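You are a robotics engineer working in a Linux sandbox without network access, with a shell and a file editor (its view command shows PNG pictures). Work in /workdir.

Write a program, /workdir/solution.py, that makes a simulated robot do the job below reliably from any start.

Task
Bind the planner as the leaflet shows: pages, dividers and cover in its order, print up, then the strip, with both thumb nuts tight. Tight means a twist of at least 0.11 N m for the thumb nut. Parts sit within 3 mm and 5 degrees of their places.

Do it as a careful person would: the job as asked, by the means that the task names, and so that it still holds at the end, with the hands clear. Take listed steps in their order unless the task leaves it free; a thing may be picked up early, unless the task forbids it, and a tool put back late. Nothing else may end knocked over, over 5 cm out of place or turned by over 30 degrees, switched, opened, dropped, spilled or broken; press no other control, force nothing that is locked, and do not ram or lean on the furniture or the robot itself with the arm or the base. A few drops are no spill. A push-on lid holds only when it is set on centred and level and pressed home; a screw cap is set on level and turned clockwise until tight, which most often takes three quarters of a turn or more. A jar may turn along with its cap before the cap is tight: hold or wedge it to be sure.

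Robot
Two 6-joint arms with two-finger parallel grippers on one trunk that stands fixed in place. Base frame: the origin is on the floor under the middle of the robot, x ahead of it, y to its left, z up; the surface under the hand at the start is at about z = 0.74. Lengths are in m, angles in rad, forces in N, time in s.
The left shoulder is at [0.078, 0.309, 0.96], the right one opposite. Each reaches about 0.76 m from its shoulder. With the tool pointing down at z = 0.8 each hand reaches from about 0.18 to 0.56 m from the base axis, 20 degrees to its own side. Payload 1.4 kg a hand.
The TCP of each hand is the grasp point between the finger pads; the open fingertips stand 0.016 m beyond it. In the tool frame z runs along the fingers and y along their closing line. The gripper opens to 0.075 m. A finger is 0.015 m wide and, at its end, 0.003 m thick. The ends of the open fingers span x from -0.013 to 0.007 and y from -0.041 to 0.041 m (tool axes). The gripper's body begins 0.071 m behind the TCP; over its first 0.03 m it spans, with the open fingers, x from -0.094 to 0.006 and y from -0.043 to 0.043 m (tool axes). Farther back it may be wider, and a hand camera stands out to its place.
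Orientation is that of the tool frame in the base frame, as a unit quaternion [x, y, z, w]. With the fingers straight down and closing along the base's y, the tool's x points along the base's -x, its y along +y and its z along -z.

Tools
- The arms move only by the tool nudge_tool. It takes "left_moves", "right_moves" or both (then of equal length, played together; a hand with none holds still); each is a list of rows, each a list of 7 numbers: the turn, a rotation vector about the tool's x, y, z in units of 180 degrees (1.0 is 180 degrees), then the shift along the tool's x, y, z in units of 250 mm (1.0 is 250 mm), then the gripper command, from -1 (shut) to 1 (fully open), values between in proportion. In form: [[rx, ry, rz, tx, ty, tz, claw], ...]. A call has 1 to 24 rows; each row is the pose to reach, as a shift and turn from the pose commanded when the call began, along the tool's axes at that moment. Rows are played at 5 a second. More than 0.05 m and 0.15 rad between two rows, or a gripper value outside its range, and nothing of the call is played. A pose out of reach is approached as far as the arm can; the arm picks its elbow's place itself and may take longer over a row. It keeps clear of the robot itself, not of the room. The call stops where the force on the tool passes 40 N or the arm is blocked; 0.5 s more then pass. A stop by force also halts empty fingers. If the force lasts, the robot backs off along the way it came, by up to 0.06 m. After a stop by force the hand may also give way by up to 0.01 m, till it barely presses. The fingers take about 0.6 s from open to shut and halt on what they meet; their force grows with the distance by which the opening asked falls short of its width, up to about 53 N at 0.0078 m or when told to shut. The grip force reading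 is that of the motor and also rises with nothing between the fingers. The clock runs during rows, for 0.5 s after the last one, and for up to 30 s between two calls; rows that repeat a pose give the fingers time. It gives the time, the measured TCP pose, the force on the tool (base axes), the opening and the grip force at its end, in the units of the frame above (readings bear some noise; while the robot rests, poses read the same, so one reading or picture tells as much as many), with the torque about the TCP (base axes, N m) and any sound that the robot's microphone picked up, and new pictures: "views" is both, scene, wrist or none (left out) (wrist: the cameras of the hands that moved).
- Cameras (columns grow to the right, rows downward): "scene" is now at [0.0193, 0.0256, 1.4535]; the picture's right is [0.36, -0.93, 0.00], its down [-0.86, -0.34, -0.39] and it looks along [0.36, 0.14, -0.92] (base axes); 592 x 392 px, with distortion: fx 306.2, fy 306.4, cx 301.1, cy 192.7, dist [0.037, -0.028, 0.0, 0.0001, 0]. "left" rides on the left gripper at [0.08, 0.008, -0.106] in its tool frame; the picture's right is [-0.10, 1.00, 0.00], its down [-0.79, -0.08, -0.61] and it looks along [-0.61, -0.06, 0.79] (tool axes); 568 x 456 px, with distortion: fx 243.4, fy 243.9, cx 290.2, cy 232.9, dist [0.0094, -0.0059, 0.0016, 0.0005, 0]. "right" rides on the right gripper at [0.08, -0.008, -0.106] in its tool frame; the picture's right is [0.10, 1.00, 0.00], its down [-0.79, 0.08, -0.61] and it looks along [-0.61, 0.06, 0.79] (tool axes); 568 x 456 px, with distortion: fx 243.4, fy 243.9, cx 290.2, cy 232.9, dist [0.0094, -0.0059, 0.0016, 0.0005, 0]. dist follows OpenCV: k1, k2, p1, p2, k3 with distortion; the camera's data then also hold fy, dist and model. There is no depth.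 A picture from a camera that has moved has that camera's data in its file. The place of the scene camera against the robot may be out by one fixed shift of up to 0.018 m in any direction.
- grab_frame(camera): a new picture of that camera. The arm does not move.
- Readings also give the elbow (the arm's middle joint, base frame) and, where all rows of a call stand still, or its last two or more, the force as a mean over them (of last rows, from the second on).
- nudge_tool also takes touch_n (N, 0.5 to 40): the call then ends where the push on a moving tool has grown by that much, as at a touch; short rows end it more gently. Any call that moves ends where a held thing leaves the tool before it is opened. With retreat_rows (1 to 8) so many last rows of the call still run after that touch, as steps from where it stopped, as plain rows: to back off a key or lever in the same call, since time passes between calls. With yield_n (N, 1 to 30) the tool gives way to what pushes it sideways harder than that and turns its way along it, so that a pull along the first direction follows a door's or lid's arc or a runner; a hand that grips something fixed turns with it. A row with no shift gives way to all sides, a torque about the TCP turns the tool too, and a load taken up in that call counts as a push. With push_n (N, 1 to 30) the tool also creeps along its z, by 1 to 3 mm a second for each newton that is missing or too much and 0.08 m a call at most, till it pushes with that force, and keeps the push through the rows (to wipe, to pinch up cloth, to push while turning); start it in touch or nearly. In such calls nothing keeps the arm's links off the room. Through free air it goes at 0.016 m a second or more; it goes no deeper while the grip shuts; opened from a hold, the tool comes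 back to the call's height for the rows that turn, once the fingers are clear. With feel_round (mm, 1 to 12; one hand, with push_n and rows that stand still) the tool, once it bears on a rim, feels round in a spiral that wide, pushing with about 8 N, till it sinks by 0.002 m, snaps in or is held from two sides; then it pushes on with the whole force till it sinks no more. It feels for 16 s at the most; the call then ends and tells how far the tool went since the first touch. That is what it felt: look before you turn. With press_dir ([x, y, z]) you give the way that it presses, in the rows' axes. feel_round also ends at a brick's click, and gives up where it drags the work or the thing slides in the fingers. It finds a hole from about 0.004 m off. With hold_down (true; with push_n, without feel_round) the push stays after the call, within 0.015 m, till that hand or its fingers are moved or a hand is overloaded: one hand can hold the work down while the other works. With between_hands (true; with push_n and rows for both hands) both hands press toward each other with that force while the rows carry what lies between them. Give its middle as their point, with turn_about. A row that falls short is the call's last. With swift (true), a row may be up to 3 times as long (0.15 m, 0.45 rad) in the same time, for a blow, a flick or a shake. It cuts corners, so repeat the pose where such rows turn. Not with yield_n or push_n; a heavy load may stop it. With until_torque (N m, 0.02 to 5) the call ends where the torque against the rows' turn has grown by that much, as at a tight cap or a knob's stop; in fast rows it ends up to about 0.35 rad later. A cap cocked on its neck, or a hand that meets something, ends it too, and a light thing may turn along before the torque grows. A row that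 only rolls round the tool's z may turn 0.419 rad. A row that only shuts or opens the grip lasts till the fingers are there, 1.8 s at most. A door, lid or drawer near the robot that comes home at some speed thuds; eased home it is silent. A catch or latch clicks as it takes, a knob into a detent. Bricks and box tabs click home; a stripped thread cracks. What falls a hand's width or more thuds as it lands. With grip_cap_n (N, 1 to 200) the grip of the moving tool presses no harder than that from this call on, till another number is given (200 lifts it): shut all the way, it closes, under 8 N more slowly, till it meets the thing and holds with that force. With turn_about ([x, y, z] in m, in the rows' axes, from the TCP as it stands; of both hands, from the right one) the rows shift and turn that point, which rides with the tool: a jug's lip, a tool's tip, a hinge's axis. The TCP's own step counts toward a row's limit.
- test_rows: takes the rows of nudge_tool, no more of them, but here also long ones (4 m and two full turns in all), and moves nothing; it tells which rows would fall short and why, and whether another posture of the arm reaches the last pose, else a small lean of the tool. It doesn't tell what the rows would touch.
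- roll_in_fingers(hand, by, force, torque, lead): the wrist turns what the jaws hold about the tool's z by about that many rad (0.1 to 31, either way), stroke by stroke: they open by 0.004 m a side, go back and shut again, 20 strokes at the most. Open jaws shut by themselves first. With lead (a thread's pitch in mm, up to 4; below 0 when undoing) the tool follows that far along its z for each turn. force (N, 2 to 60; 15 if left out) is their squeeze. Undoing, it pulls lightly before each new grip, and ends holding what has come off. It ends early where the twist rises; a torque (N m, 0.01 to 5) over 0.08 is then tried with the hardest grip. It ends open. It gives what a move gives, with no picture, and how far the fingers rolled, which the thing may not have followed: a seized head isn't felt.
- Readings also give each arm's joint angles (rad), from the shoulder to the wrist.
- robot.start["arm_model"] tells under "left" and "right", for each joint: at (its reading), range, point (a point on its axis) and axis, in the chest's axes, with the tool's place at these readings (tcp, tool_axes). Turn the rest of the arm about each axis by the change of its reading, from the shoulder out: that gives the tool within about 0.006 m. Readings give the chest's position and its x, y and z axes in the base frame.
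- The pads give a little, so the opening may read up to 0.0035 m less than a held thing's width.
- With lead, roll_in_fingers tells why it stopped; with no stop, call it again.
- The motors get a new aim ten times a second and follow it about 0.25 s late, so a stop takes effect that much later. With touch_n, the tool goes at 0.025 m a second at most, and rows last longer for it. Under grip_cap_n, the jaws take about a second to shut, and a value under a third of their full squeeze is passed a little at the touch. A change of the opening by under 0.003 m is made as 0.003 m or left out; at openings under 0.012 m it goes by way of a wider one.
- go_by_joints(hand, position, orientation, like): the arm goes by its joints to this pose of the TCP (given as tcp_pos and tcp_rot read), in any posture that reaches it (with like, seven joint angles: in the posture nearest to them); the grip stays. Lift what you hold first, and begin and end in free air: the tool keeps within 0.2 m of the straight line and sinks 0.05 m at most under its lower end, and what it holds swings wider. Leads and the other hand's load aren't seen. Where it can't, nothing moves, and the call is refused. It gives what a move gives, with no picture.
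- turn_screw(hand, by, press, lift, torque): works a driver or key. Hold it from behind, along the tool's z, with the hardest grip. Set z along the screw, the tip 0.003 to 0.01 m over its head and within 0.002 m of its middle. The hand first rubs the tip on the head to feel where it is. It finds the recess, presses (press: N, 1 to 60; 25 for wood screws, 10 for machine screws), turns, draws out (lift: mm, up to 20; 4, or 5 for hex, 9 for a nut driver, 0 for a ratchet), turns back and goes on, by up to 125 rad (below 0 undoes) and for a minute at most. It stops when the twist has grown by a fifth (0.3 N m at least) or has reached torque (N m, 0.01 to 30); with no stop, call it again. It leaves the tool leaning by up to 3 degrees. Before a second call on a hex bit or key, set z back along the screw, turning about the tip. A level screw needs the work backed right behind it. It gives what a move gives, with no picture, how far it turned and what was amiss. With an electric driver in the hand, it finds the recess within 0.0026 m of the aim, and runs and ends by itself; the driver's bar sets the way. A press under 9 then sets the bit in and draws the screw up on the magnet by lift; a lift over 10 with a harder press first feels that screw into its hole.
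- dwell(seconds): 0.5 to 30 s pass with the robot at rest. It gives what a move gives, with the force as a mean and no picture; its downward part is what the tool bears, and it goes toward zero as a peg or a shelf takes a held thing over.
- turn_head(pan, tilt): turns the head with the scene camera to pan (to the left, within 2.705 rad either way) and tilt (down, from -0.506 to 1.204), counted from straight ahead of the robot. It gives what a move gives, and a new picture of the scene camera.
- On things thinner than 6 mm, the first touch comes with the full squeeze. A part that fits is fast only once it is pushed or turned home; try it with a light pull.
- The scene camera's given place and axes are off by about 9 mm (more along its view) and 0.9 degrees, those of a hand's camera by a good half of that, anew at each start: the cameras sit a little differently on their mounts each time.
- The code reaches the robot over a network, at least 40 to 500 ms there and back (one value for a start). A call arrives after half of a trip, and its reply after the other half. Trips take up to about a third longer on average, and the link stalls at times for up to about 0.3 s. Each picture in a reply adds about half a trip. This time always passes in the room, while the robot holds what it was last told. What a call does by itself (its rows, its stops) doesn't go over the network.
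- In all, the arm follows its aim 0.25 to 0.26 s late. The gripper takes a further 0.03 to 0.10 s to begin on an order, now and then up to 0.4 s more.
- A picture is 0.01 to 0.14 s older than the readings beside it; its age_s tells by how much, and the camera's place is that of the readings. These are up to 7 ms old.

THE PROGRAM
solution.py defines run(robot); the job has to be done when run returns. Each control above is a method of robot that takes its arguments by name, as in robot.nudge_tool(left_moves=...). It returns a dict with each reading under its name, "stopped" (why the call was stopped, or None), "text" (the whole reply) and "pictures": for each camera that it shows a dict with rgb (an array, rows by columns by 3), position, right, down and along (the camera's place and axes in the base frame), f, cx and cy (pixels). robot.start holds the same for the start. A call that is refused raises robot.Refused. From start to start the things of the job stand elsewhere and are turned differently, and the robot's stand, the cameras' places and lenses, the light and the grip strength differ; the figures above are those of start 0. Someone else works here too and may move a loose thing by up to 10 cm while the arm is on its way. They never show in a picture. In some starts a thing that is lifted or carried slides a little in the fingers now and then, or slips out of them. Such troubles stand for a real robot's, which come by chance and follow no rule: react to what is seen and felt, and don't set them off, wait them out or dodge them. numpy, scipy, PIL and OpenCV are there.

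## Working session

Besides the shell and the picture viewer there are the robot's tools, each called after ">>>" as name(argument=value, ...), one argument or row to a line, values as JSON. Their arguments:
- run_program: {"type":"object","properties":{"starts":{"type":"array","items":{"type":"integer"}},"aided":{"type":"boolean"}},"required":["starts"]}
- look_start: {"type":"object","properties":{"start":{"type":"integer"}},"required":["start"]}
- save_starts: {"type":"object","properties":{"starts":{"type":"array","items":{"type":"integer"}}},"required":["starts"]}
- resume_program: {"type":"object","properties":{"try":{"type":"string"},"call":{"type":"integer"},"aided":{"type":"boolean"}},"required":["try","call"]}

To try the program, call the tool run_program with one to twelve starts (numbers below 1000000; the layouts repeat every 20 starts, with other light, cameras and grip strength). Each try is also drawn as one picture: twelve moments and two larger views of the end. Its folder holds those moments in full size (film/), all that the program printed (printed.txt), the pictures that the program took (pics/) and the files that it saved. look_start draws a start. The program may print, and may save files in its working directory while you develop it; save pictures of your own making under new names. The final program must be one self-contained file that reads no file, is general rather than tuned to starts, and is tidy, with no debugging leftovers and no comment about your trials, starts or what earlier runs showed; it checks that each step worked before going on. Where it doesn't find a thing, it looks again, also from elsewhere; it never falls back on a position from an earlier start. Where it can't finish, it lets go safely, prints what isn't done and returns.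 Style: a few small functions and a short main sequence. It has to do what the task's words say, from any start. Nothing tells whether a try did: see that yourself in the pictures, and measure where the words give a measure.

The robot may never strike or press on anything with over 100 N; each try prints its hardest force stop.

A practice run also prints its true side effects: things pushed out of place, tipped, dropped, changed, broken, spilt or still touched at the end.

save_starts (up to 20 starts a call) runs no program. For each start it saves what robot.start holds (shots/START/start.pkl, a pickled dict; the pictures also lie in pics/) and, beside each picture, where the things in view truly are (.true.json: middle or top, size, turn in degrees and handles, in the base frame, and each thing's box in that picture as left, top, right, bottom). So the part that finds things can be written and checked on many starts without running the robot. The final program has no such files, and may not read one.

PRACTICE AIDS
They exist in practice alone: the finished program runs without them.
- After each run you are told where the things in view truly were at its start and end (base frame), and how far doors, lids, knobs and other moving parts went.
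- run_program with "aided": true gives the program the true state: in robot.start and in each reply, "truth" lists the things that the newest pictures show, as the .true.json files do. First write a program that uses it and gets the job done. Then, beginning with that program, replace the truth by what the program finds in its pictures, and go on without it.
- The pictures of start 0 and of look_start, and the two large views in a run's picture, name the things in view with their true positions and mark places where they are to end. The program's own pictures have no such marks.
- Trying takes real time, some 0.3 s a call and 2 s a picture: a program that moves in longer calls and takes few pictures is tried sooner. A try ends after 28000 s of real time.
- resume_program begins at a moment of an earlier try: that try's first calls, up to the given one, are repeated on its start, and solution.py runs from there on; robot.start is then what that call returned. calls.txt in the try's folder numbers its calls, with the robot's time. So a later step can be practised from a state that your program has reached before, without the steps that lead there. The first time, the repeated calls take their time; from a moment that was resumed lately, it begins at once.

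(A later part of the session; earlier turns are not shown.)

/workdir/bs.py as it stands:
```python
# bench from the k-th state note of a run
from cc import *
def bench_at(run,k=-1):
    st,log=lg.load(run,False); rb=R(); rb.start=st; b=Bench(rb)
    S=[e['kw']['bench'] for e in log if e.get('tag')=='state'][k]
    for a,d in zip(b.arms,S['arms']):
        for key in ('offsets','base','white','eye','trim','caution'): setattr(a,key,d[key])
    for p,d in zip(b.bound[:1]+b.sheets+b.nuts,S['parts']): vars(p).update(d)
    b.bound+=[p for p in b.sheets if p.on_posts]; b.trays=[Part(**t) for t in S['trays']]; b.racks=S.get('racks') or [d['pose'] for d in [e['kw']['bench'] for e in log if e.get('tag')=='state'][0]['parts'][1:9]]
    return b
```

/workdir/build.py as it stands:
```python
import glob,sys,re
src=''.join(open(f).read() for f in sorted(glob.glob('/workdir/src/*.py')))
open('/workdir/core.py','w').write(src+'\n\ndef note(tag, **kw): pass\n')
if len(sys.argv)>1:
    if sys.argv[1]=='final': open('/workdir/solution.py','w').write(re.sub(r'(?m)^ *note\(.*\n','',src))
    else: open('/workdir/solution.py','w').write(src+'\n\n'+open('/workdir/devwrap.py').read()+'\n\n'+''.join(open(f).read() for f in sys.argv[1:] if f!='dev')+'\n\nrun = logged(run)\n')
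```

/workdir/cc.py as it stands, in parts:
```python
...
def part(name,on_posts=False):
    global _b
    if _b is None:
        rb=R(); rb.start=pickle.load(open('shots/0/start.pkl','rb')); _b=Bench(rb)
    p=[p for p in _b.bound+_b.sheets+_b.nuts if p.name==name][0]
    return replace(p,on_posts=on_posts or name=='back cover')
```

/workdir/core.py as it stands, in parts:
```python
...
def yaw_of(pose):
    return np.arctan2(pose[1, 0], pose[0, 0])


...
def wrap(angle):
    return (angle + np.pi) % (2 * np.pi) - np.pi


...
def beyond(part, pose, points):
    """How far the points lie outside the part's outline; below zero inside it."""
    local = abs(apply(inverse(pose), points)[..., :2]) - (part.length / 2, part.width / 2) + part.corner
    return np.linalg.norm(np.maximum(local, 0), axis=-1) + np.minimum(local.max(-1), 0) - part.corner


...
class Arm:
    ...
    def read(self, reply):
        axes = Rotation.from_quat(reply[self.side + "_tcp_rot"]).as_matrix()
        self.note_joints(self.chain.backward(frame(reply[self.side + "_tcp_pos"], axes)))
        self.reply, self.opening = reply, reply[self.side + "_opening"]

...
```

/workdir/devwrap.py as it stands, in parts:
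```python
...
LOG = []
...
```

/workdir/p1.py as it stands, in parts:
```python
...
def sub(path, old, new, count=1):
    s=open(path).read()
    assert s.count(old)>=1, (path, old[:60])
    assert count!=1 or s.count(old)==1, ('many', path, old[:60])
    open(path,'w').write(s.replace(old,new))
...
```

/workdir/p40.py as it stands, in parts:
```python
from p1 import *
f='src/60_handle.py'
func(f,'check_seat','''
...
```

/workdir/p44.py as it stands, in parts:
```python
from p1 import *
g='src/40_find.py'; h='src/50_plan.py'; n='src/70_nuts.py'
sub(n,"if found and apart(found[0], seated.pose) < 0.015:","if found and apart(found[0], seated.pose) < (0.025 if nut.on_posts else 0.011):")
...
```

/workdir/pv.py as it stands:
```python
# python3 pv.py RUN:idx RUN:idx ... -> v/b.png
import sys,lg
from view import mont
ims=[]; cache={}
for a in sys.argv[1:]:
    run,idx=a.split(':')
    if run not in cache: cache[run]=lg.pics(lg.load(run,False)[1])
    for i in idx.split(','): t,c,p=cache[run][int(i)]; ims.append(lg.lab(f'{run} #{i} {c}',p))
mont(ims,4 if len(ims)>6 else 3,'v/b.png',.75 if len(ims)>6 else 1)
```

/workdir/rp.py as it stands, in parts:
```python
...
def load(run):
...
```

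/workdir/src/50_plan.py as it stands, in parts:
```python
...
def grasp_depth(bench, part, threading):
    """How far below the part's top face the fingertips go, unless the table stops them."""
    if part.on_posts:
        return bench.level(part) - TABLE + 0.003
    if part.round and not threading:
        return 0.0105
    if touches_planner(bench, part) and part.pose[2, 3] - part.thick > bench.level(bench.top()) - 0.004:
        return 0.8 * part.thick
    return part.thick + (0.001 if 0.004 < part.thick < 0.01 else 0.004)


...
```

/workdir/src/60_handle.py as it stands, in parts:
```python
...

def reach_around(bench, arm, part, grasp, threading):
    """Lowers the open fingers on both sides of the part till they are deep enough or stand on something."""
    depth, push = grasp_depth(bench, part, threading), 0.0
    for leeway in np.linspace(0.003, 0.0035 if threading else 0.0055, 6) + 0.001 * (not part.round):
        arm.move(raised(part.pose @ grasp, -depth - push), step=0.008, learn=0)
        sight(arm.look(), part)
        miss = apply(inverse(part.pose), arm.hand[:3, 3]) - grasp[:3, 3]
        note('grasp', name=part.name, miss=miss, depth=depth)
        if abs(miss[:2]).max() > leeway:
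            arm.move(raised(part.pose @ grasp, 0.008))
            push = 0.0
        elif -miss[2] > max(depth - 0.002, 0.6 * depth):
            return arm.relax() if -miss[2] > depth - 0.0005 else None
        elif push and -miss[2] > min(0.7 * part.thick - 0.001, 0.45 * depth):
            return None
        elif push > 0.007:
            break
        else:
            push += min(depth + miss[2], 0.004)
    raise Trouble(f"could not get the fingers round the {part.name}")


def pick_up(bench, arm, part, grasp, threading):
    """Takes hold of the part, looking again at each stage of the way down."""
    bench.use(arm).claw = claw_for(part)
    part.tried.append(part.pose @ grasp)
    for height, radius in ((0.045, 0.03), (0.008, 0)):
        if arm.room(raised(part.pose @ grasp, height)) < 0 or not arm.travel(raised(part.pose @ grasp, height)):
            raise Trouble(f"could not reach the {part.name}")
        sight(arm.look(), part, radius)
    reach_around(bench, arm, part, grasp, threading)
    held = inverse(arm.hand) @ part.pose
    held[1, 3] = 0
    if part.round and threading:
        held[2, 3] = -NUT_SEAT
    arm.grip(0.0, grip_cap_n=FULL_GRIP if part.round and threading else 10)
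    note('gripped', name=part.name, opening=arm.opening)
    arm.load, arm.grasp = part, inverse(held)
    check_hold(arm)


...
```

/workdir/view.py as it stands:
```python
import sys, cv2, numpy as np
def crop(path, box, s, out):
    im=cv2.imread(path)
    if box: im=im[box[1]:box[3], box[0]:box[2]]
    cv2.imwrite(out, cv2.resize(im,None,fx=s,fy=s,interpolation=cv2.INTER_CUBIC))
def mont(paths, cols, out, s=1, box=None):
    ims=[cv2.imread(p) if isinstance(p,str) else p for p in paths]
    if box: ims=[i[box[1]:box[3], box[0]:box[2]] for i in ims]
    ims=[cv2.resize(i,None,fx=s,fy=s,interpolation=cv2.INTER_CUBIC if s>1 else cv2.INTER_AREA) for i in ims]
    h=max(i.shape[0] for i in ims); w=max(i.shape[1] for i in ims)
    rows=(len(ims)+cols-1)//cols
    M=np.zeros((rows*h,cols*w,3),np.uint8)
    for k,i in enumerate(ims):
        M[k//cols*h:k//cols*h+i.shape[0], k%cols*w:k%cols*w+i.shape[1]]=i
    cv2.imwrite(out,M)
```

>>> run_program(
  starts=[75,77,78,66,69],
)

```text
start 75: the program ran to its end; ended at 2672 s after 981 calls; force stops 0; side effects: none; picture: runs/044_start75/film.png
truly, at the start (base frame, m): planner back cover middle [0.504, 0.111, 0.764], turned -111.0 degrees; green page block middle [0.345, 0.401, 0.756], turned -4.0 degrees; green divider middle [0.358, -0.224, 0.753], turned 0.0 degrees; yellow page block middle [0.339, 0.313, 0.756], turned -4.0 degrees; yellow divider middle [0.359, -0.048, 0.753], turned 0.0 degrees; pink page block middle [0.351, 0.489, 0.756], turned -4.0 degrees; pink divider middle [0.359, -0.136, 0.753], turned 0.0 degrees; planner front cover middle [0.494, 0.391, 0.753], turned -94.0 degrees; binding strip middle [0.506, -0.187, 0.754], turned -90.0 degrees; thumb nut middle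 [0.418, 0.033, 0.747], turned 151.0 degrees; thumb nut middle [0.474, -0.028, 0.751], turned -111.0 degrees; brown divider tray middle [0.411, -0.136, 0.746], turned -90.0 degrees; grey page tray middle [0.4, 0.397, 0.746], turned -94.0 degrees
truly, at the end (base frame, m): planner back cover middle [0.318, 0.065, 0.764], turned 17.0 degrees; green page block middle [0.319, 0.065, 0.747], turned 16.0 degrees; green divider middle [0.324, 0.066, 0.752], turned 17.0 degrees; yellow page block middle [0.318, 0.064, 0.756], turned 17.0 degrees; yellow divider middle [0.323, 0.067, 0.761], turned 17.0 degrees; pink page block middle [0.318, 0.065, 0.766], turned 17.0 degrees; pink divider middle [0.324, 0.066, 0.771], turned 17.0 degrees; planner front cover middle [0.318, 0.064, 0.773], turned 17.0 degrees; binding strip middle [0.312, 0.082, 0.777], turned -163.0 degrees; thumb nut middle [0.363, 0.097, 0.786], turned 152.0 degrees; thumb nut middle [0.263, 0.067, 0.786], turned -45.0 degrees; grey page tray middle [0.4, 0.397, 0.746], turned -94.0 degrees; brown divider tray middle [0.411, -0.136, 0.746], turned -90.0 degrees
truly, parts that move: four-sticker case catch turns from 0 (shut) to 80 (open) degrees: -0 at the start, -0 to -0 on the way, -0 at the end; lilac notebook cover turns from 0 (shut) to 185 (open) degrees: -0 at the start, -0 to -0 on the way, -0 at the end
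The planner is bound and both thumb nuts are tight.
calls 981 cpu 358

start 77: the program ran to its end; ended at 2688 s after 1047 calls; force stops 0; side effects: none; picture: runs/044_start77/film.png
truly, at the start (base frame, m): planner back cover middle [0.383, 0.189, 0.764], turned 137.0 degrees; green page block middle [0.304, 0.507, 0.756], turned 9.0 degrees; green divider middle [0.295, -0.156, 0.753], turned -4.0 degrees; yellow page block middle [0.317, 0.42, 0.756], turned 9.0 degrees; yellow divider middle [0.307, 0.02, 0.753], turned -4.0 degrees; pink page block middle [0.29, 0.594, 0.756], turned 9.0 degrees; pink divider middle [0.301, -0.068, 0.753], turned -4.0 degrees; planner front cover middle [0.452, 0.53, 0.753], turned -81.0 degrees; binding strip middle [0.445, -0.128, 0.754], turned -94.0 degrees; thumb nut middle [0.432, -0.015, 0.751], turned -94.0 degrees; thumb nut middle [0.472, 0.002, 0.751], turned -174.0 degrees; grey page tray middle [0.358, 0.515, 0.746], turned -81.0 degrees; brown divider tray middle [0.353, -0.072, 0.746], turned -94.0 degrees
truly, at the end (base frame, m): green divider middle [0.329, 0.095, 0.752], turned -179.0 degrees; yellow page block middle [0.335, 0.096, 0.756], turned -179.0 degrees; yellow divider middle [0.329, 0.095, 0.761], turned -179.0 degrees; pink page block middle [0.335, 0.095, 0.766], turned -178.0 degrees; pink divider middle [0.329, 0.096, 0.771], turned -178.0 degrees; planner front cover middle [0.336, 0.095, 0.773], turned -178.0 degrees; binding strip middle [0.337, 0.078, 0.777], turned 1.0 degrees; thumb nut middle [0.388, 0.079, 0.786], turned -34.0 degrees; thumb nut middle [0.284, 0.076, 0.786], turned 5.0 degrees; grey page tray middle [0.358, 0.515, 0.746], turned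 -81.0 degrees
truly, parts that move: three-sticker case lid turns from 0 (shut) to 175 (open) degrees: -0 at the start, -0 to -0 on the way, -0 at the end; pink notebook cover turns from 0 (shut) to 185 (open) degrees: -0 at the start, -0 to -0 on the way, -0 at the end; four-sticker case lid turns from 0 (shut) to 175 (open) degrees: -0 at the start, -0 to -0 on the way, -0 at the end; four-sticker case catch turns from 0 (shut) to 80 (open) degrees: -0 at the start, -0 to -0 on the way, -0 at the end; lilac notebook cover turns from 0 (shut) to 185 (open) degrees: -0 at the start, -0 to -0 on the way, -0 at the end
The planner is bound and both thumb nuts are tight.
calls 1047 cpu 386

start 78: the program ran to its end; ended at 2810 s after 1141 calls; force stops 0; side effects: none; picture: runs/044_start78/film.png
truly, at the start (base frame, m): planner back cover middle [0.428, 0.13, 0.764], turned 163.0 degrees; green page block middle [0.366, 0.443, 0.756], turned 6.0 degrees; green divider middle [0.348, -0.213, 0.753], turned 0.0 degrees; yellow page block middle [0.375, 0.356, 0.756], turned 6.0 degrees; yellow divider middle [0.348, -0.037, 0.753], turned 0.0 degrees; pink page block middle [0.357, 0.531, 0.756], turned 6.0 degrees; pink divider middle [0.348, -0.125, 0.753], turned 0.0 degrees; planner front cover middle [0.515, 0.459, 0.753], turned -84.0 degrees; binding strip middle [0.495, -0.175, 0.754], turned -90.0 degrees; thumb nut middle [0.461, -0.059, 0.751], turned 131.0 degrees; thumb nut middle [0.531, -0.011, 0.751], turned 178.0 degrees; grey page tray middle [0.42, 0.449, 0.746], turned -84.0 degrees; brown divider tray middle [0.4, -0.125, 0.746], turned -90.0 degrees
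truly, at the end (base frame, m): planner back cover middle [0.345, 0.075, 0.764], turned 31.0 degrees; green page block middle [0.346, 0.075, 0.747], turned 31.0 degrees; green divider middle [0.35, 0.077, 0.752], turned 31.0 degrees; yellow page block middle [0.345, 0.074, 0.756], turned 31.0 degrees; yellow divider middle [0.35, 0.077, 0.761], turned 31.0 degrees; pink page block middle [0.345, 0.074, 0.766], turned 31.0 degrees; pink divider middle [0.35, 0.078, 0.771], turned 31.0 degrees; planner front cover middle [0.345, 0.074, 0.773], turned 31.0 degrees; binding strip middle [0.336, 0.089, 0.777], turned -149.0 degrees; thumb nut middle [0.291, 0.063, 0.786], turned -131.0 degrees; thumb nut middle [0.38, 0.117, 0.786], turned -61.0 degrees; grey page tray middle [0.42, 0.449, 0.746], turned -84.0 degrees; brown divider tray middle [0.403, -0.129, 0.746], turned -91.0 degrees
truly, parts that move: four-sticker case catch turns from 0 (shut) to 80 (open) degrees: -0 at the start, -0 to -0 on the way, -0 at the end; pink notebook cover turns from 0 (shut) to 185 (open) degrees: -0 at the start, -0 to -0 on the way, -0 at the end; lilac notebook cover turns from 0 (shut) to 185 (open) degrees: -0 at the start, -0 to -0 on the way, -0 at the end
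Trying again: could not make out the thumb nut.
Trying again: lost hold of the thumb nut.
Trying again: lost hold of the thumb nut.
Trying again: lost hold of the thumb nut.
Trying again: lost hold of the thumb nut.
Trying again: lost hold of the thumb nut.
The planner is bound and both thumb nuts are tight.
calls 1141 cpu 418

start 66: the program ran to its end; ended at 2460 s after 1024 calls; force stops 0; side effects: none; picture: runs/044_start66/film.png
truly, at the start (base frame, m): planner back cover middle [0.517, 0.154, 0.764], turned 145.0 degrees; green page block middle [0.404, 0.449, 0.756], turned 10.0 degrees; green divider middle [0.398, -0.163, 0.753], turned 0.0 degrees; yellow page block middle [0.418, 0.362, 0.756], turned 10.0 degrees; yellow divider middle [0.398, 0.013, 0.753], turned 0.0 degrees; pink page block middle [0.389, 0.536, 0.756], turned 10.0 degrees; pink divider middle [0.398, -0.075, 0.753], turned 0.0 degrees; planner front cover middle [0.552, 0.474, 0.753], turned -80.0 degrees; binding strip middle [0.545, -0.125, 0.754], turned -90.0 degrees; thumb nut middle [0.582, -0.001, 0.751], turned -14.0 degrees; thumb nut middle [0.511, 0.046, 0.751], turned 141.0 degrees; brown divider tray middle [0.45, -0.075, 0.746], turned -90.0 degrees; grey page tray middle [0.458, 0.458, 0.746], turned -80.0 degrees
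truly, at the end (base frame, m): planner back cover middle [0.396, 0.114, 0.764], turned -29.0 degrees; green page block middle [0.395, 0.114, 0.747], turned -29.0 degrees; green divider middle [0.401, 0.111, 0.752], turned -29.0 degrees; yellow page block middle [0.395, 0.113, 0.756], turned -29.0 degrees; yellow divider middle [0.401, 0.111, 0.761], turned -29.0 degrees; pink page block middle [0.395, 0.114, 0.766], turned -29.0 degrees; pink divider middle [0.4, 0.111, 0.771], turned -29.0 degrees; planner front cover middle [0.395, 0.114, 0.773], turned -29.0 degrees; binding strip middle [0.404, 0.129, 0.777], turned 151.0 degrees; thumb nut middle [0.45, 0.104, 0.786], turned 68.0 degrees; thumb nut middle [0.359, 0.155, 0.786], turned 2.0 degrees; grey page tray middle [0.458, 0.458, 0.746], turned -80.0 degrees
truly, parts that move: four-sticker case catch turns from 0 (shut) to 80 (open) degrees: -0 at the start, -0 to -0 on the way, -0 at the end; lilac notebook cover turns from 0 (shut) to 185 (open) degrees: -0 at the start, -0 to -0 on the way, -0 at the end; pink notebook cover turns from 0 (shut) to 185 (open) degrees: -0 at the start, -0 to -0 on the way, -0 at the end
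The planner is bound and both thumb nuts are tight.
calls 1024 cpu 376

start 69: the program ran to its end; ended at 2681 s after 1109 calls; force stops 0; side effects: none; picture: runs/044_start69/film.png
truly, at the start (base frame, m): planner back cover middle [0.492, 0.12, 0.764], turned -14.0 degrees; green page block middle [0.374, 0.394, 0.756], turned 3.0 degrees; green divider middle [0.345, -0.254, 0.753], turned -1.0 degrees; yellow page block middle [0.379, 0.306, 0.756], turned 3.0 degrees; yellow divider middle [0.347, -0.078, 0.753], turned -1.0 degrees; pink page block middle [0.369, 0.482, 0.756], turned 3.0 degrees; pink divider middle [0.346, -0.166, 0.753], turned -1.0 degrees; planner front cover middle [0.524, 0.403, 0.753], turned -87.0 degrees; binding strip middle [0.493, -0.218, 0.754], turned -91.0 degrees; thumb nut middle [0.42, -0.332, 0.747], turned -18.0 degrees; thumb nut middle [0.491, -0.07, 0.751], turned -77.0 degrees; brown divider tray middle [0.398, -0.167, 0.746], turned -91.0 degrees; grey page tray middle [0.429, 0.397, 0.746], turned -87.0 degrees
truly, at the end (base frame, m): planner back cover middle [0.351, 0.075, 0.764], turned 45.0 degrees; green page block middle [0.351, 0.075, 0.747], turned 45.0 degrees; green divider middle [0.355, 0.079, 0.752], turned 45.0 degrees; yellow page block middle [0.351, 0.075, 0.756], turned 45.0 degrees; yellow divider middle [0.355, 0.079, 0.761], turned 45.0 degrees; pink page block middle [0.351, 0.075, 0.766], turned 45.0 degrees; pink divider middle [0.355, 0.079, 0.771], turned 45.0 degrees; planner front cover middle [0.351, 0.075, 0.773], turned 45.0 degrees; binding strip middle [0.338, 0.088, 0.777], turned -135.0 degrees; thumb nut middle [0.375, 0.125, 0.786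], turned 46.0 degrees; thumb nut middle [0.301, 0.051, 0.786], turned -43.0 degrees; grey page tray middle [0.429, 0.397, 0.746], turned -87.0 degrees; brown divider tray middle [0.398, -0.167, 0.746], turned -91.0 degrees
truly, parts that move: four-sticker case catch turns from 0 (shut) to 80 (open) degrees: -0 at the start, -0 to -0 on the way, -0 at the end; three-sticker case lid turns from 0 (shut) to 175 (open) degrees: -0 at the start, -0 to -0 on the way, -0 at the end; flowered notebook cover turns from 0 (shut) to 185 (open) degrees: -0 at the start, -0 to -0 on the way, -0 at the end; pink notebook cover turns from 0 (shut) to 185 (open) degrees: -0 at the start, -0 to -0 on the way, -0 at the end; lilac notebook cover turns from 0 (shut) to 185 (open) degrees: -0 at the start, -0 to -0 on the way, -0 at the end
The planner is bound and both thumb nuts are tight.
calls 1109 cpu 396
```

```bash
cd /workdir; python3 t76.py 044_start75 044_start77 044_start78 044_start66 044_start69 2>&1 | tail; python3 tr.py 044_start78 380 700 state trouble inspect pull sight grasp gripped load | cut -c1-150 | head -120
```

```text
044_start75 | #163 grasp thumb nut x4
044_start77 | 
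044_start78 | #29 hints strip [0.5, 0.42] ; #146 sight thumb nut 0.00 ; #146 TROUBLE could not make out the thumb nut ; #175 sight thumb nut 0.49 ; 489 STOP stopped in row 4 (right hand): the held thing left the tool; the comma ; #175 TROUBLE lost hold of the thumb nut ; #180 TROUBLE lost hold of the thumb nut ; #185 TROUBLE lost hold of the thumb nut ; #190 TROUBLE lost hold of the thumb nut ; #196 TROUBLE lost hold of the thumb nut
044_start66 | #188 sight thumb nut 0.40
044_start69 | 
380#139 inspect thumb nut right hint=(464 -52 15.8 -0d) found=(462 -50 18.7 -0d)
382#140 sight thumb nut share=1 pose=(461 -51 19.3 -0d) was=(462 -50 18.7 -0d)
384#141 sight thumb nut share=1 pose=(461 -52 19.2 -0d) was=(461 -51 19.3 -0d)
386#142 sight thumb nut share=1 pose=(460 -52 16.9 -0d) was=(461 -52 19.2 -0d)
386#142 grasp thumb nut miss=-0.6 -1.6 -10.4 depth=0.0105
388#142 gripped thumb nut opening=0.0195
395#143 inspect thumb nut right hint=(341 -206 17.5 -0d) found=(344 -207 17.2 0d)
397#144 sight strip share=0.864 pose=(306 152 36.3 59d) was=(305 150 39.7 60d)
400#145 sight strip share=0.891 pose=(305 150 38.2 59d) was=(306 152 36.3 59d)
403#146 sight thumb nut share=0 pose=(344 -206 17.3 0d) was=(344 -207 17.2 0d)
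403#146 trouble could not make out the thumb nut
408#147 inspect strip left hint=(305 150 38.2 59d) found=(305 151 39.6 59d)
411#148 inspect thumb nut right hint=(344 -207 17.2 0d) found=(348 -136 17.6 -0d)
413#149 inspect thumb nut right hint=(348 -136 17.6 -0d) found=(348 -135 17.8 -0d)
415#150 sight thumb nut share=1 pose=(348 -136 17.8 -0d) was=(348 -135 17.8 -0d)
417#151 sight thumb nut share=1 pose=(347 -136 18.0 -0d) was=(348 -136 17.8 -0d)
419#152 sight thumb nut share=1 pose=(347 -136 17.7 -0d) was=(347 -136 18.0 -0d)
419#152 grasp thumb nut miss=0.9 -0.9 -9.6 depth=0.0105
420#152 gripped thumb nut opening=0.0195
427#153 inspect thumb nut right hint=(342 -28 17.5 -1d) found=(345 -27 18.3 0d)
430#154 sight strip share=0.955 pose=(305 151 39.1 60d) was=(305 151 39.6 59d)
433#155 sight strip share=0.99 pose=(305 151 39.0 60d) was=(305 151 39.1 60d)
435#156 sight thumb nut share=1 pose=(342 -33 20.3 0d) was=(345 -27 18.3 0d)
437#157 sight thumb nut share=1 pose=(342 -33 20.0 0d) was=(342 -33 20.3 0d)
439#158 sight thumb nut share=1 pose=(342 -32 19.0 0d) was=(342 -33 20.0 0d)
439#158 grasp thumb nut miss=-0.7 -0.6 -14.8 depth=0.0175
441#159 sight thumb nut share=1 pose=(341 -32 19.6 0d) was=(342 -32 19.0 0d)
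441#159 grasp thumb nut miss=-0.2 -0.5 -15.7 depth=0.0175
442#159 gripped thumb nut opening=0.0187
444#160 load thumb nut share=0.757 slip=-0.3 -0.1 0.0 -0.0 -0.0 -0.0
447#161 load thumb nut share=0.746 slip=-0.2 0.2 0.0 0.0 -0.0 -0.0
454#163 pull stayed=120 hung=461 count=446
455#164 load thumb nut share=0.761 slip=0.2 -0.2 0.0 -0.0 -0.1 0.0
455#164 sight strip share=0.973 pose=(303 154 42.3 60d) was=(305 152 39.2 60d)
457#165 load thumb nut share=0.785 slip=-0.1 0.1 0.0 -0.0 -0.0 -0.0
460#166 load thumb nut share=0.767 slip=-0.1 -0.0 0.0 -0.0 -0.0 0.0
463#167 load thumb nut share=0.788 slip=-0.1 -0.0 0.0 -0.0 -0.0 0.0
466#168 load thumb nut share=0.811 slip=0.0 -0.0 0.0 -0.0 -0.0 0.0
473#170 pull stayed=269 hung=26.1 count=435
476#170 state 
478#171 inspect strip left hint=(303 153 42.4 60d) found=(311 148 39.8 56d)
481#172 inspect thumb nut right hint=(534 -5 16.1 0d) found=(533 -2 18.0 -0d)
483#173 sight thumb nut share=1 pose=(532 -3 20.4 -0d) was=(533 -2 18.0 -0d)
485#174 sight thumb nut share=0.815 pose=(532 -4 20.6 -0d) was=(532 -3 20.4 -0d)
487#175 sight thumb nut share=0.493 pose=(531 -4 21.0 -0d) was=(532 -4 20.6 -0d)
487#175 grasp thumb nut miss=1.0 -0.1 -9.3 depth=0.0105
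488#175 gripped thumb nut opening=0.0179
489 nudge_tool !! stopped in row 4 (right hand): the held thing left the tool; the commanded pose is now the measured one  t: 1213.0 left_tcp_pos: [0.
490#175 trouble lost hold of the thumb nut
496#176 inspect strip left hint=(311 148 39.8 56d) found=(310 147 39.7 56d)
500#177 inspect thumb nut right hint=(540 -3 21.0 0d) found=(539 1 17.8 -0d)
502#178 sight thumb nut share=1 pose=(537 -1 19.6 -0d) was=(539 1 17.8 -0d)
504#179 sight thumb nut share=1 pose=(537 -1 19.3 -0d) was=(537 -1 19.6 -0d)
506#180 sight thumb nut share=0.87 pose=(536 -0 18.6 -0d) was=(537 -1 19.3 -0d)
506#180 grasp thumb nut miss=0.0 -1.9 -11.6 depth=0.0105
508#180 gripped thumb nut opening=0.0254
508#180 trouble lost hold of the thumb nut
514#181 inspect strip left hint=(310 147 39.7 56d) found=(310 148 39.7 56d)
518#182 inspect thumb nut right hint=(539 -1 18.6 0d) found=(539 1 18.5 -0d)
523#183 sight thumb nut share=1 pose=(536 -4 20.1 -0d) was=(539 1 18.5 -0d)
525#184 sight thumb nut share=1 pose=(534 -5 18.9 -0d) was=(536 -4 20.1 -0d)
527#185 sight thumb nut share=0.956 pose=(536 -3 19.0 -0d) was=(534 -5 18.9 -0d)
527#185 grasp thumb nut miss=0.5 -1.6 -8.7 depth=0.0105
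528#185 gripped thumb nut opening=0.0242
528#185 trouble lost hold of the thumb nut
532#186 inspect strip left hint=(310 148 39.7 56d) found=(311 148 39.9 56d)
535#187 inspect thumb nut right hint=(538 -3 19.0 0d) found=(539 1 18.2 -0d)
540#188 sight thumb nut share=1 pose=(537 -6 19.0 -0d) was=(539 1 18.2 -0d)
542#189 sight thumb nut share=1 pose=(537 -1 21.2 -0d) was=(537 -6 19.0 -0d)
544#190 sight thumb nut share=0.915 pose=(537 -0 20.0 -0d) was=(537 -1 21.2 -0d)
544#190 grasp thumb nut miss=2.2 1.1 -8.7 depth=0.0105
545#190 gripped thumb nut opening=0
545#190 trouble lost hold of the thumb nut
549#191 inspect strip left hint=(311 148 39.9 56d) found=(311 149 39.7 56d)
551#192 inspect thumb nut left hint=(540 1 20.0 -0d) found=(547 -15 18.4 -0d)
556#193 sight thumb nut share=0.984 pose=(541 -7 19.4 -0d) was=(547 -15 18.4 -0d)
558#194 sight thumb nut share=0.987 pose=(540 -7 19.5 -0d) was=(541 -7 19.4 -0d)
560#195 sight thumb nut share=0.938 pose=(540 -6 18.1 -0d) was=(540 -7 19.5 -0d)
560#195 grasp thumb nut miss=0.9 0.0 -7.6 depth=0.0105
562#196 sight thumb nut share=0.715 pose=(540 -7 20.3 -0d) was=(540 -6 18.1 -0d)
562#196 grasp thumb nut miss=0.4 0.5 -15.2 depth=0.0105
564#196 gripped thumb nut opening=0.0254
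564#196 trouble lost hold of the thumb nut
570#197 inspect strip left hint=(311 149 39.7 56d) found=(310 148 39.4 56d)
573#198 inspect thumb nut right hint=(541 -7 20.3 0d) found=(542 -6 17.9 0d)
577#199 sight thumb nut share=1 pose=(538 -10 19.0 0d) was=(542 -6 17.9 0d)
579#200 sight thumb nut share=1 pose=(538 -12 18.1 0d) was=(538 -10 19.0 0d)
581#201 sight thumb nut share=0.925 pose=(537 -10 17.1 0d) was=(538 -12 18.1 0d)
581#201 grasp thumb nut miss=-0.6 -0.5 -7.0 depth=0.0105
583#202 sight thumb nut share=0.962 pose=(539 -11 15.6 0d) was=(537 -10 17.1 0d)
583#202 grasp thumb nut miss=-1.2 1.3 -6.0 depth=0.0105
584#202 gripped thumb nut opening=0.0191
591#203 inspect thumb nut left hint=(380 79 13.5 0d) found=(377 82 16.3 -0d)
593#204 sight strip share=0.927 pose=(310 149 40.8 56d) was=(310 148 39.4 56d)
596#205 sight strip share=0.909 pose=(310 149 40.8 56d) was=(310 149 40.8 56d)
598#206 sight thumb nut share=0.973 pose=(377 82 15.7 0d) was=(377 82 16.3 -0d)
600#207 sight thumb nut share=1 pose=(377 82 14.6 0d) was=(377 82 15.7 -0d)
602#208 sight thumb nut share=1 pose=(377 83 13.6 0d) was=(377 82 14.6 -0d)
602#208 grasp thumb nut miss=0.9 -0.2 -14.8 depth=0.0175
604#209 sight thumb nut share=1 pose=(377 83 13.2 0d) was=(377 83 13.6 -0d)
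604#209 grasp thumb nut miss=0.8 -0.3 -14.7 depth=0.0175
605#209 gripped thumb nut opening=0.0187
607#210 load thumb nut share=1 slip=-0.7 -0.0 -0.0 -0.0 0.0 0.0
610#211 load thumb nut share=1 slip=0.0 -0.0 -0.0 -0.0 -0.0 0.0
613#212 load thumb nut share=1 slip=0.0 0.0 -0.0 -0.0 -0.0 0.0
620#214 pull stayed=347 hung=34.3 count=449
623#214 state 
625#215 inspect strip left hint=(310 149 40.8 56d) found=(313 145 40.0 58d)
627#216 inspect thumb nut left hint=(285 101 58.7 58d) found=(338 189 58.7 -0d) (284 102 60.1 -0d)
627#216 state 
630#217 sight thumb nut share=1 pose=(283 102 58.8 -0d) was=(284 102 60.1 -0d)
633#218 sight thumb nut share=1 pose=(283 101 59.1 -0d) was=(283 102 58.8 -0d)
643#219 sight thumb nut share=1 pose=(284 99 58.7 -0d) was=(283 101 59.1 -0d)
646#220 sight thumb nut share=1 pose=(284 100 58.1 -0d) was=(284 99 58.7 -0d)
656#221 sight thumb nut share=1 pose=(285 97 58.2 -0d) was=(284 100 58.1 -0d)
659#222 sight thumb nut share=1 pose=(285 97 57.7 0d) was=(285 97 58.2 -0d)
669#223 sight thumb nut share=1 pose=(286 95 58.0 -0d) was=(285 97 57.7 -0d)
672#224 sight thumb nut share=1 pose=(286 96 57.1 -0d) was=(286 95 58.0 -0d)
682#225 sight thumb nut share=1 pose=(287 93 57.0 -0d) was=(286 96 57.1 -0d)
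685#226 sight thumb nut share=1 pose=(287 94 56.9 -0d) was=(287 93 57.0 -0d)
```

```bash
cd /workdir && rm -f v/b.png; python3 pv.py 044_start78:172,175,177,180,185,190,196,202
```

```text
(no output)
```

View /workdir/v/b.png

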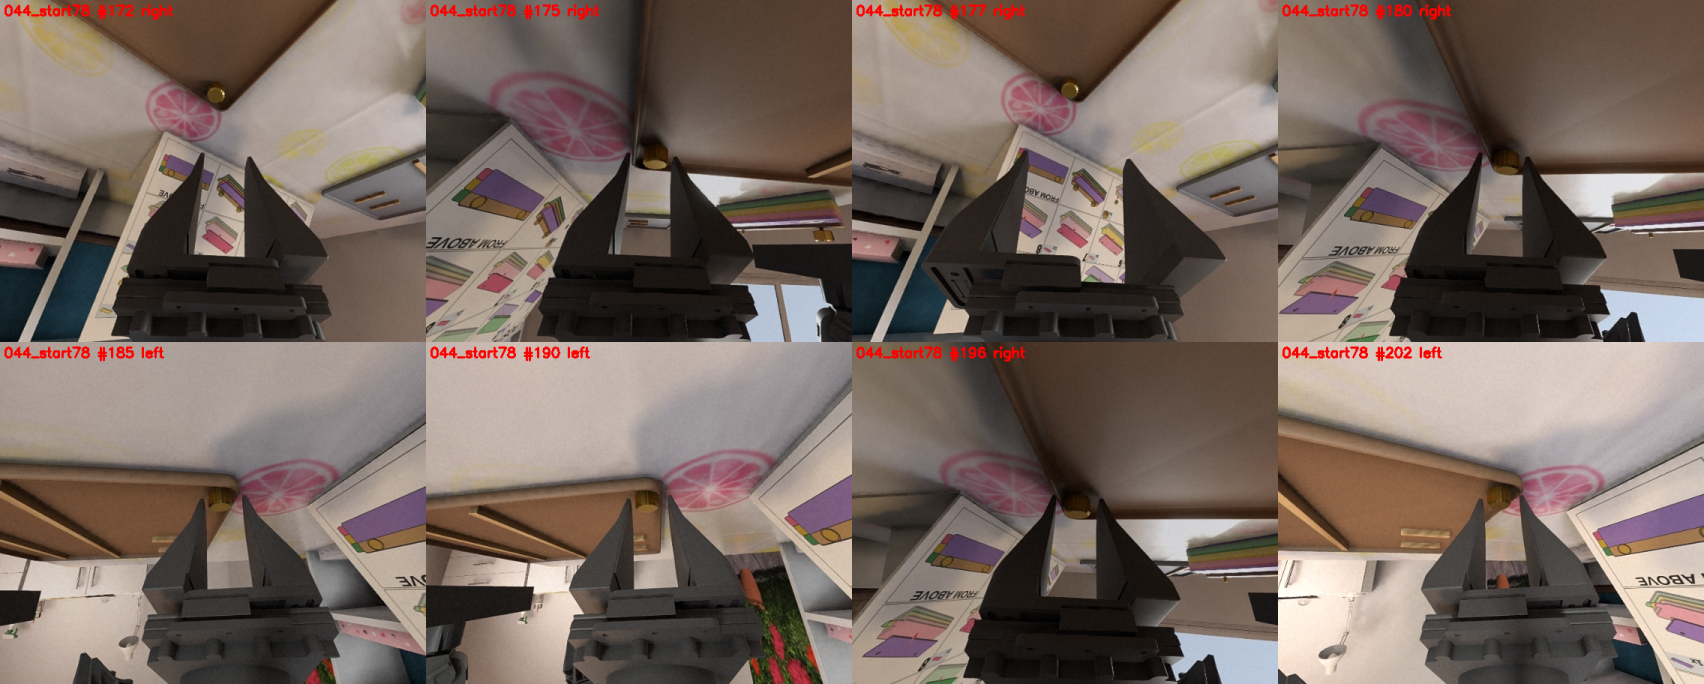

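```bash
cd /workdir && cat > t87.py <<'E'
import pickle,glob,numpy as np
from core import *
np.set_printoptions(precision=0,suppress=True)
for run in sorted(glob.glob('runs/03[78]_*')+glob.glob('runs/04[034]_*')):
    try: st,LOG=pickle.load(open(run+'/log.pkl','rb'))
    except Exception as e: continue
    last={}; out=[]; side=None
    for e in LOG:
        if e['call']=='grab_frame': side=e['kw']['camera']
        if e['call']!='note': continue
        k=e['kw']
        if e['tag']=='gripped': last.pop(k['name'],None)
        pose=k['found'][0] if e['tag']=='inspect' and k['found'] else k['pose'] if e['tag']=='sight' and k['share']>0.7 else None
        if pose is None or 'nut' in k['name']: continue
        if k['name'] in last and last[k['name']][0]!=side:
            o=last[k['name']][1]; s=1 if side=='left' else -1
            d=s*np.r_[(pose-o)[:2,3]*1e3, np.degrees(wrap(2*(yaw_of(pose)-yaw_of(o)))/2)]
            out.append(d)
        last[k['name']]=(side,pose)
    if out: out=np.array(out); print(run[5:],len(out),np.median(out,0),'max %.0f'%np.hypot(out[:,0],out[:,1]).max())
E
python3 t87.py
```

```text
037_start20 4 [  4. -18.   1.] max 20
037_start21 2 [  1. -10.   0.] max 10
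037_start23 2 [ 2. -6. -0.] max 7
037_start24 1 [  1. -17.   0.] max 17
037_start26 1 [-0. -8. -0.] max 8
037_start27 2 [ -1. -11.   0.] max 12
037_start31 3 [19. 25. -7.] max 52
037_start32 2 [-12. -18.  -2.] max 23
037_start36 3 [-1. -7. -0.] max 8
037_start39 1 [ -5. -10.  -0.] max 11
038_start20 6 [  5. -18.   1.] max 19
038_start22 1 [  4. -14.   1.] max 14
038_start23 2 [ 2. -6.  0.] max 7
038_start24 1 [  1. -16.  -0.] max 16
038_start25 1 [-3. -7. -1.] max 8
038_start26 1 [-0. -8. -1.] max 8
038_start28 6 [  4. -11.   0.] max 13
038_start30 2 [-10.  -7.   0.] max 13
038_start33 2 [-2. -8. -1.] max 10
038_start34 1 [2. 4. 0.] max 4
038_start39 1 [ -6. -10.  -0.] max 12
040_start40 4 [  4. -20.   1.] max 23
040_start41 2 [ 2. -9.  1.] max 9
040_start43 2 [ 2. -6.  0.] max 7
040_start44 2 [  1. -17.  -0.] max 17
040_start48 4 [  3. -10.  -0.] max 12
040_start54 1 [ 1. -1. -0.] max 2
043_start63 2 [ 1. -7.  0.] max 8
043_start64 11 [  3. -16.   0.] max 19
043_start68 2 [ 1. -7. -0.] max 7
043_start74 1 [1. 3. 0.] max 4
044_start66 1 [ 1. -7.  0.] max 7
044_start75 2 [  2. -17.   2.] max 17
044_start77 3 [ 7. -1.  1.] max 9
044_start78 2 [-1. -1.  1.] max 2
```

```bash
cd /workdir && cat > p46.py <<'E'
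from p1 import *
h='src/50_plan.py'; f='src/60_handle.py'
sub(h,'''    if part.round and not threading:
        return 0.0105
''','''    if part.round and not threading:
        at_rim = any(-0.022 < beyond(tray, tray.pose, part.pose[:3, 3]) < 0 for tray in bench.trays)
        return 0.006 if at_rim and len(part.tried) % 2 else 0.0105
''')
sub(h,'''"""How far below the part's top face the fingertips go, unless the table stops them."""''','''"""How far below the part's top face the fingertips go. Every other try at a nut beside a rim stays above that."""''')
sub(f,'''def reach_around(bench, arm, part, grasp, threading):''','''def reach_around(arm, part, grasp, depth, threading):''')
sub(f,"    depth, push = grasp_depth(bench, part, threading), 0.0\n","    push = 0.0\n")
sub(f,"    part.tried.append(part.pose @ grasp)\n","    depth = grasp_depth(bench, part, threading)\n    part.tried.append(part.pose @ grasp)\n")
sub(f,"    reach_around(bench, arm, part, grasp, threading)\n","    reach_around(arm, part, grasp, depth, threading)\n")
E
python3 p46.py && python3 build.py && cat > lint.py <<'E'
import ast,re,sys,collections
src=re.sub(r'(?m)^ *note\(.*\n','',''.join(open(f).read() for f in sorted(__import__('glob').glob('/workdir/src/*.py'))))
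t=ast.parse(src)
loads=collections.Counter(n.id for n in ast.walk(t) if isinstance(n,ast.Name) and isinstance(n.ctx,ast.Load))
attrs=collections.Counter(n.attr for n in ast.walk(t) if isinstance(n,ast.Attribute) and isinstance(n.ctx,ast.Load))
for n in t.body:
    names=[n.name] if isinstance(n,(ast.FunctionDef,ast.ClassDef)) else [x.id for x in ast.walk(n) if isinstance(x,ast.Name) and isinstance(x.ctx,ast.Store)] if isinstance(n,ast.Assign) else [(a.asname or a.name).split('.')[0] for a in n.names] if isinstance(n,(ast.Import,ast.ImportFrom)) else []
    for x in names:
        if not loads[x] and x!='run': print('unused',x)
    if isinstance(n,ast.ClassDef):
        for m in n.body:
            x=m.name if isinstance(m,ast.FunctionDef) else m.target.id if isinstance(m,ast.AnnAssign) else None
            if x and not attrs[x] and not x.startswith('__'): print('unused member',n.name,x)
for n in ast.walk(t):
    if isinstance(n,ast.Attribute) and isinstance(n.ctx,ast.Store) and not attrs[n.attr]: print('attr never read',n.attr)
    if isinstance(n,ast.FunctionDef):
        L={x.id for x in ast.walk(n) if isinstance(x,ast.Name) and isinstance(x.ctx,ast.Load)}
        for x in {x.id for x in ast.walk(n) if isinstance(x,ast.Name) and isinstance(x.ctx,ast.Store)}|{a.arg for a in n.args.args}:
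            if x not in L and x not in('_','self'): print('unused local',n.name,x)
        if n.end_lineno-n.lineno>24: print('long',n.name,n.end_lineno-n.lineno)
import builtins
defined=set(dir(builtins))|{x.id for x in ast.walk(t) if isinstance(x,ast.Name) and isinstance(x.ctx,ast.Store)}|{x.name for x in ast.walk(t) if isinstance(x,(ast.FunctionDef,ast.ClassDef,ast.ExceptHandler))}|{x.arg for x in ast.walk(t) if isinstance(x,ast.arg)}|{(a.asname or a.name).split('.')[0] for x in ast.walk(t) if isinstance(x,(ast.Import,ast.ImportFrom)) for a in x.names}
print('undefined',[x for x in loads if x not in defined])
for i,l in enumerate(src.split('\n')):
    if len(l)>120: print(i+1,len(l),l.strip()[:70])
print(len(src.split('\n')),'lines')
E
python3 lint.py; python3 - <<'E'
from bs import *
b=bench_at('044_start78',9); n=b.nuts[1]
print(n.pose[:3,3], [beyond(t,t.pose,np.array((.539,.001,.757))) for t in b.trays], [beyond(t,t.pose,np.array((.532,-.003,.757))) for t in b.trays])
E
```

```text
long matches 25
undefined []
666 121 slack = np.where(abs(joints + slack - motors[-1]) > 3e-4, np.sign(join
811 126 self.sheets = [*itertools.chain(*zip(self.blocks, self.dividers)), Par
848 121 """Where the part may lie within the radius, best first, as (quality, 
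851 127 return [(quality, pose @ TO_STRIP) for quality, pose in matches(pictur
865 124 if share < (0.35 if covered else 0.5) or part.tint == "purple" and sho
1016 121 leans = [s * lean for lean in (0.05, 0.09, 0.12, 0.15, 0.21, 0.27) if 
1066 123 gaps = [np.maximum(abs(beyond(tray, tray.pose, points) + 0.003) - 0.00
1069 121 return 20 * np.clip(0.006 - np.min(gaps, 0), 0, 0.01).max() + 100 * np
1074 123 return sum(apart(hand, other) < 0.008 and np.linalg.norm(turn_of(inver
1081 122 options = [(arm.ease(low @ grasp), cost, arm, grasp) for cost, grasp i
1294 121 return levelled(part.pose) @ flat(way[0], far * (part.width / 2 + gap)
1464 121 """The hand's poses along the longest clockwise stroke in reach; in a 
1547 124 strip.pose = max((flat(*nut.pose[:2, 3], strip.pose[2, 3], yaw) @ midd
1636 122 undone = [part.name for part in bench.sheets if not part.on_posts] + [
1638 lines
[ 0.534 -0.005  0.756] [np.float64(0.32521729633561136), np.float64(-0.010257461141146756)] [np.float64(0.32852446787107625), np.float64(-0.017221671842652192)]
```

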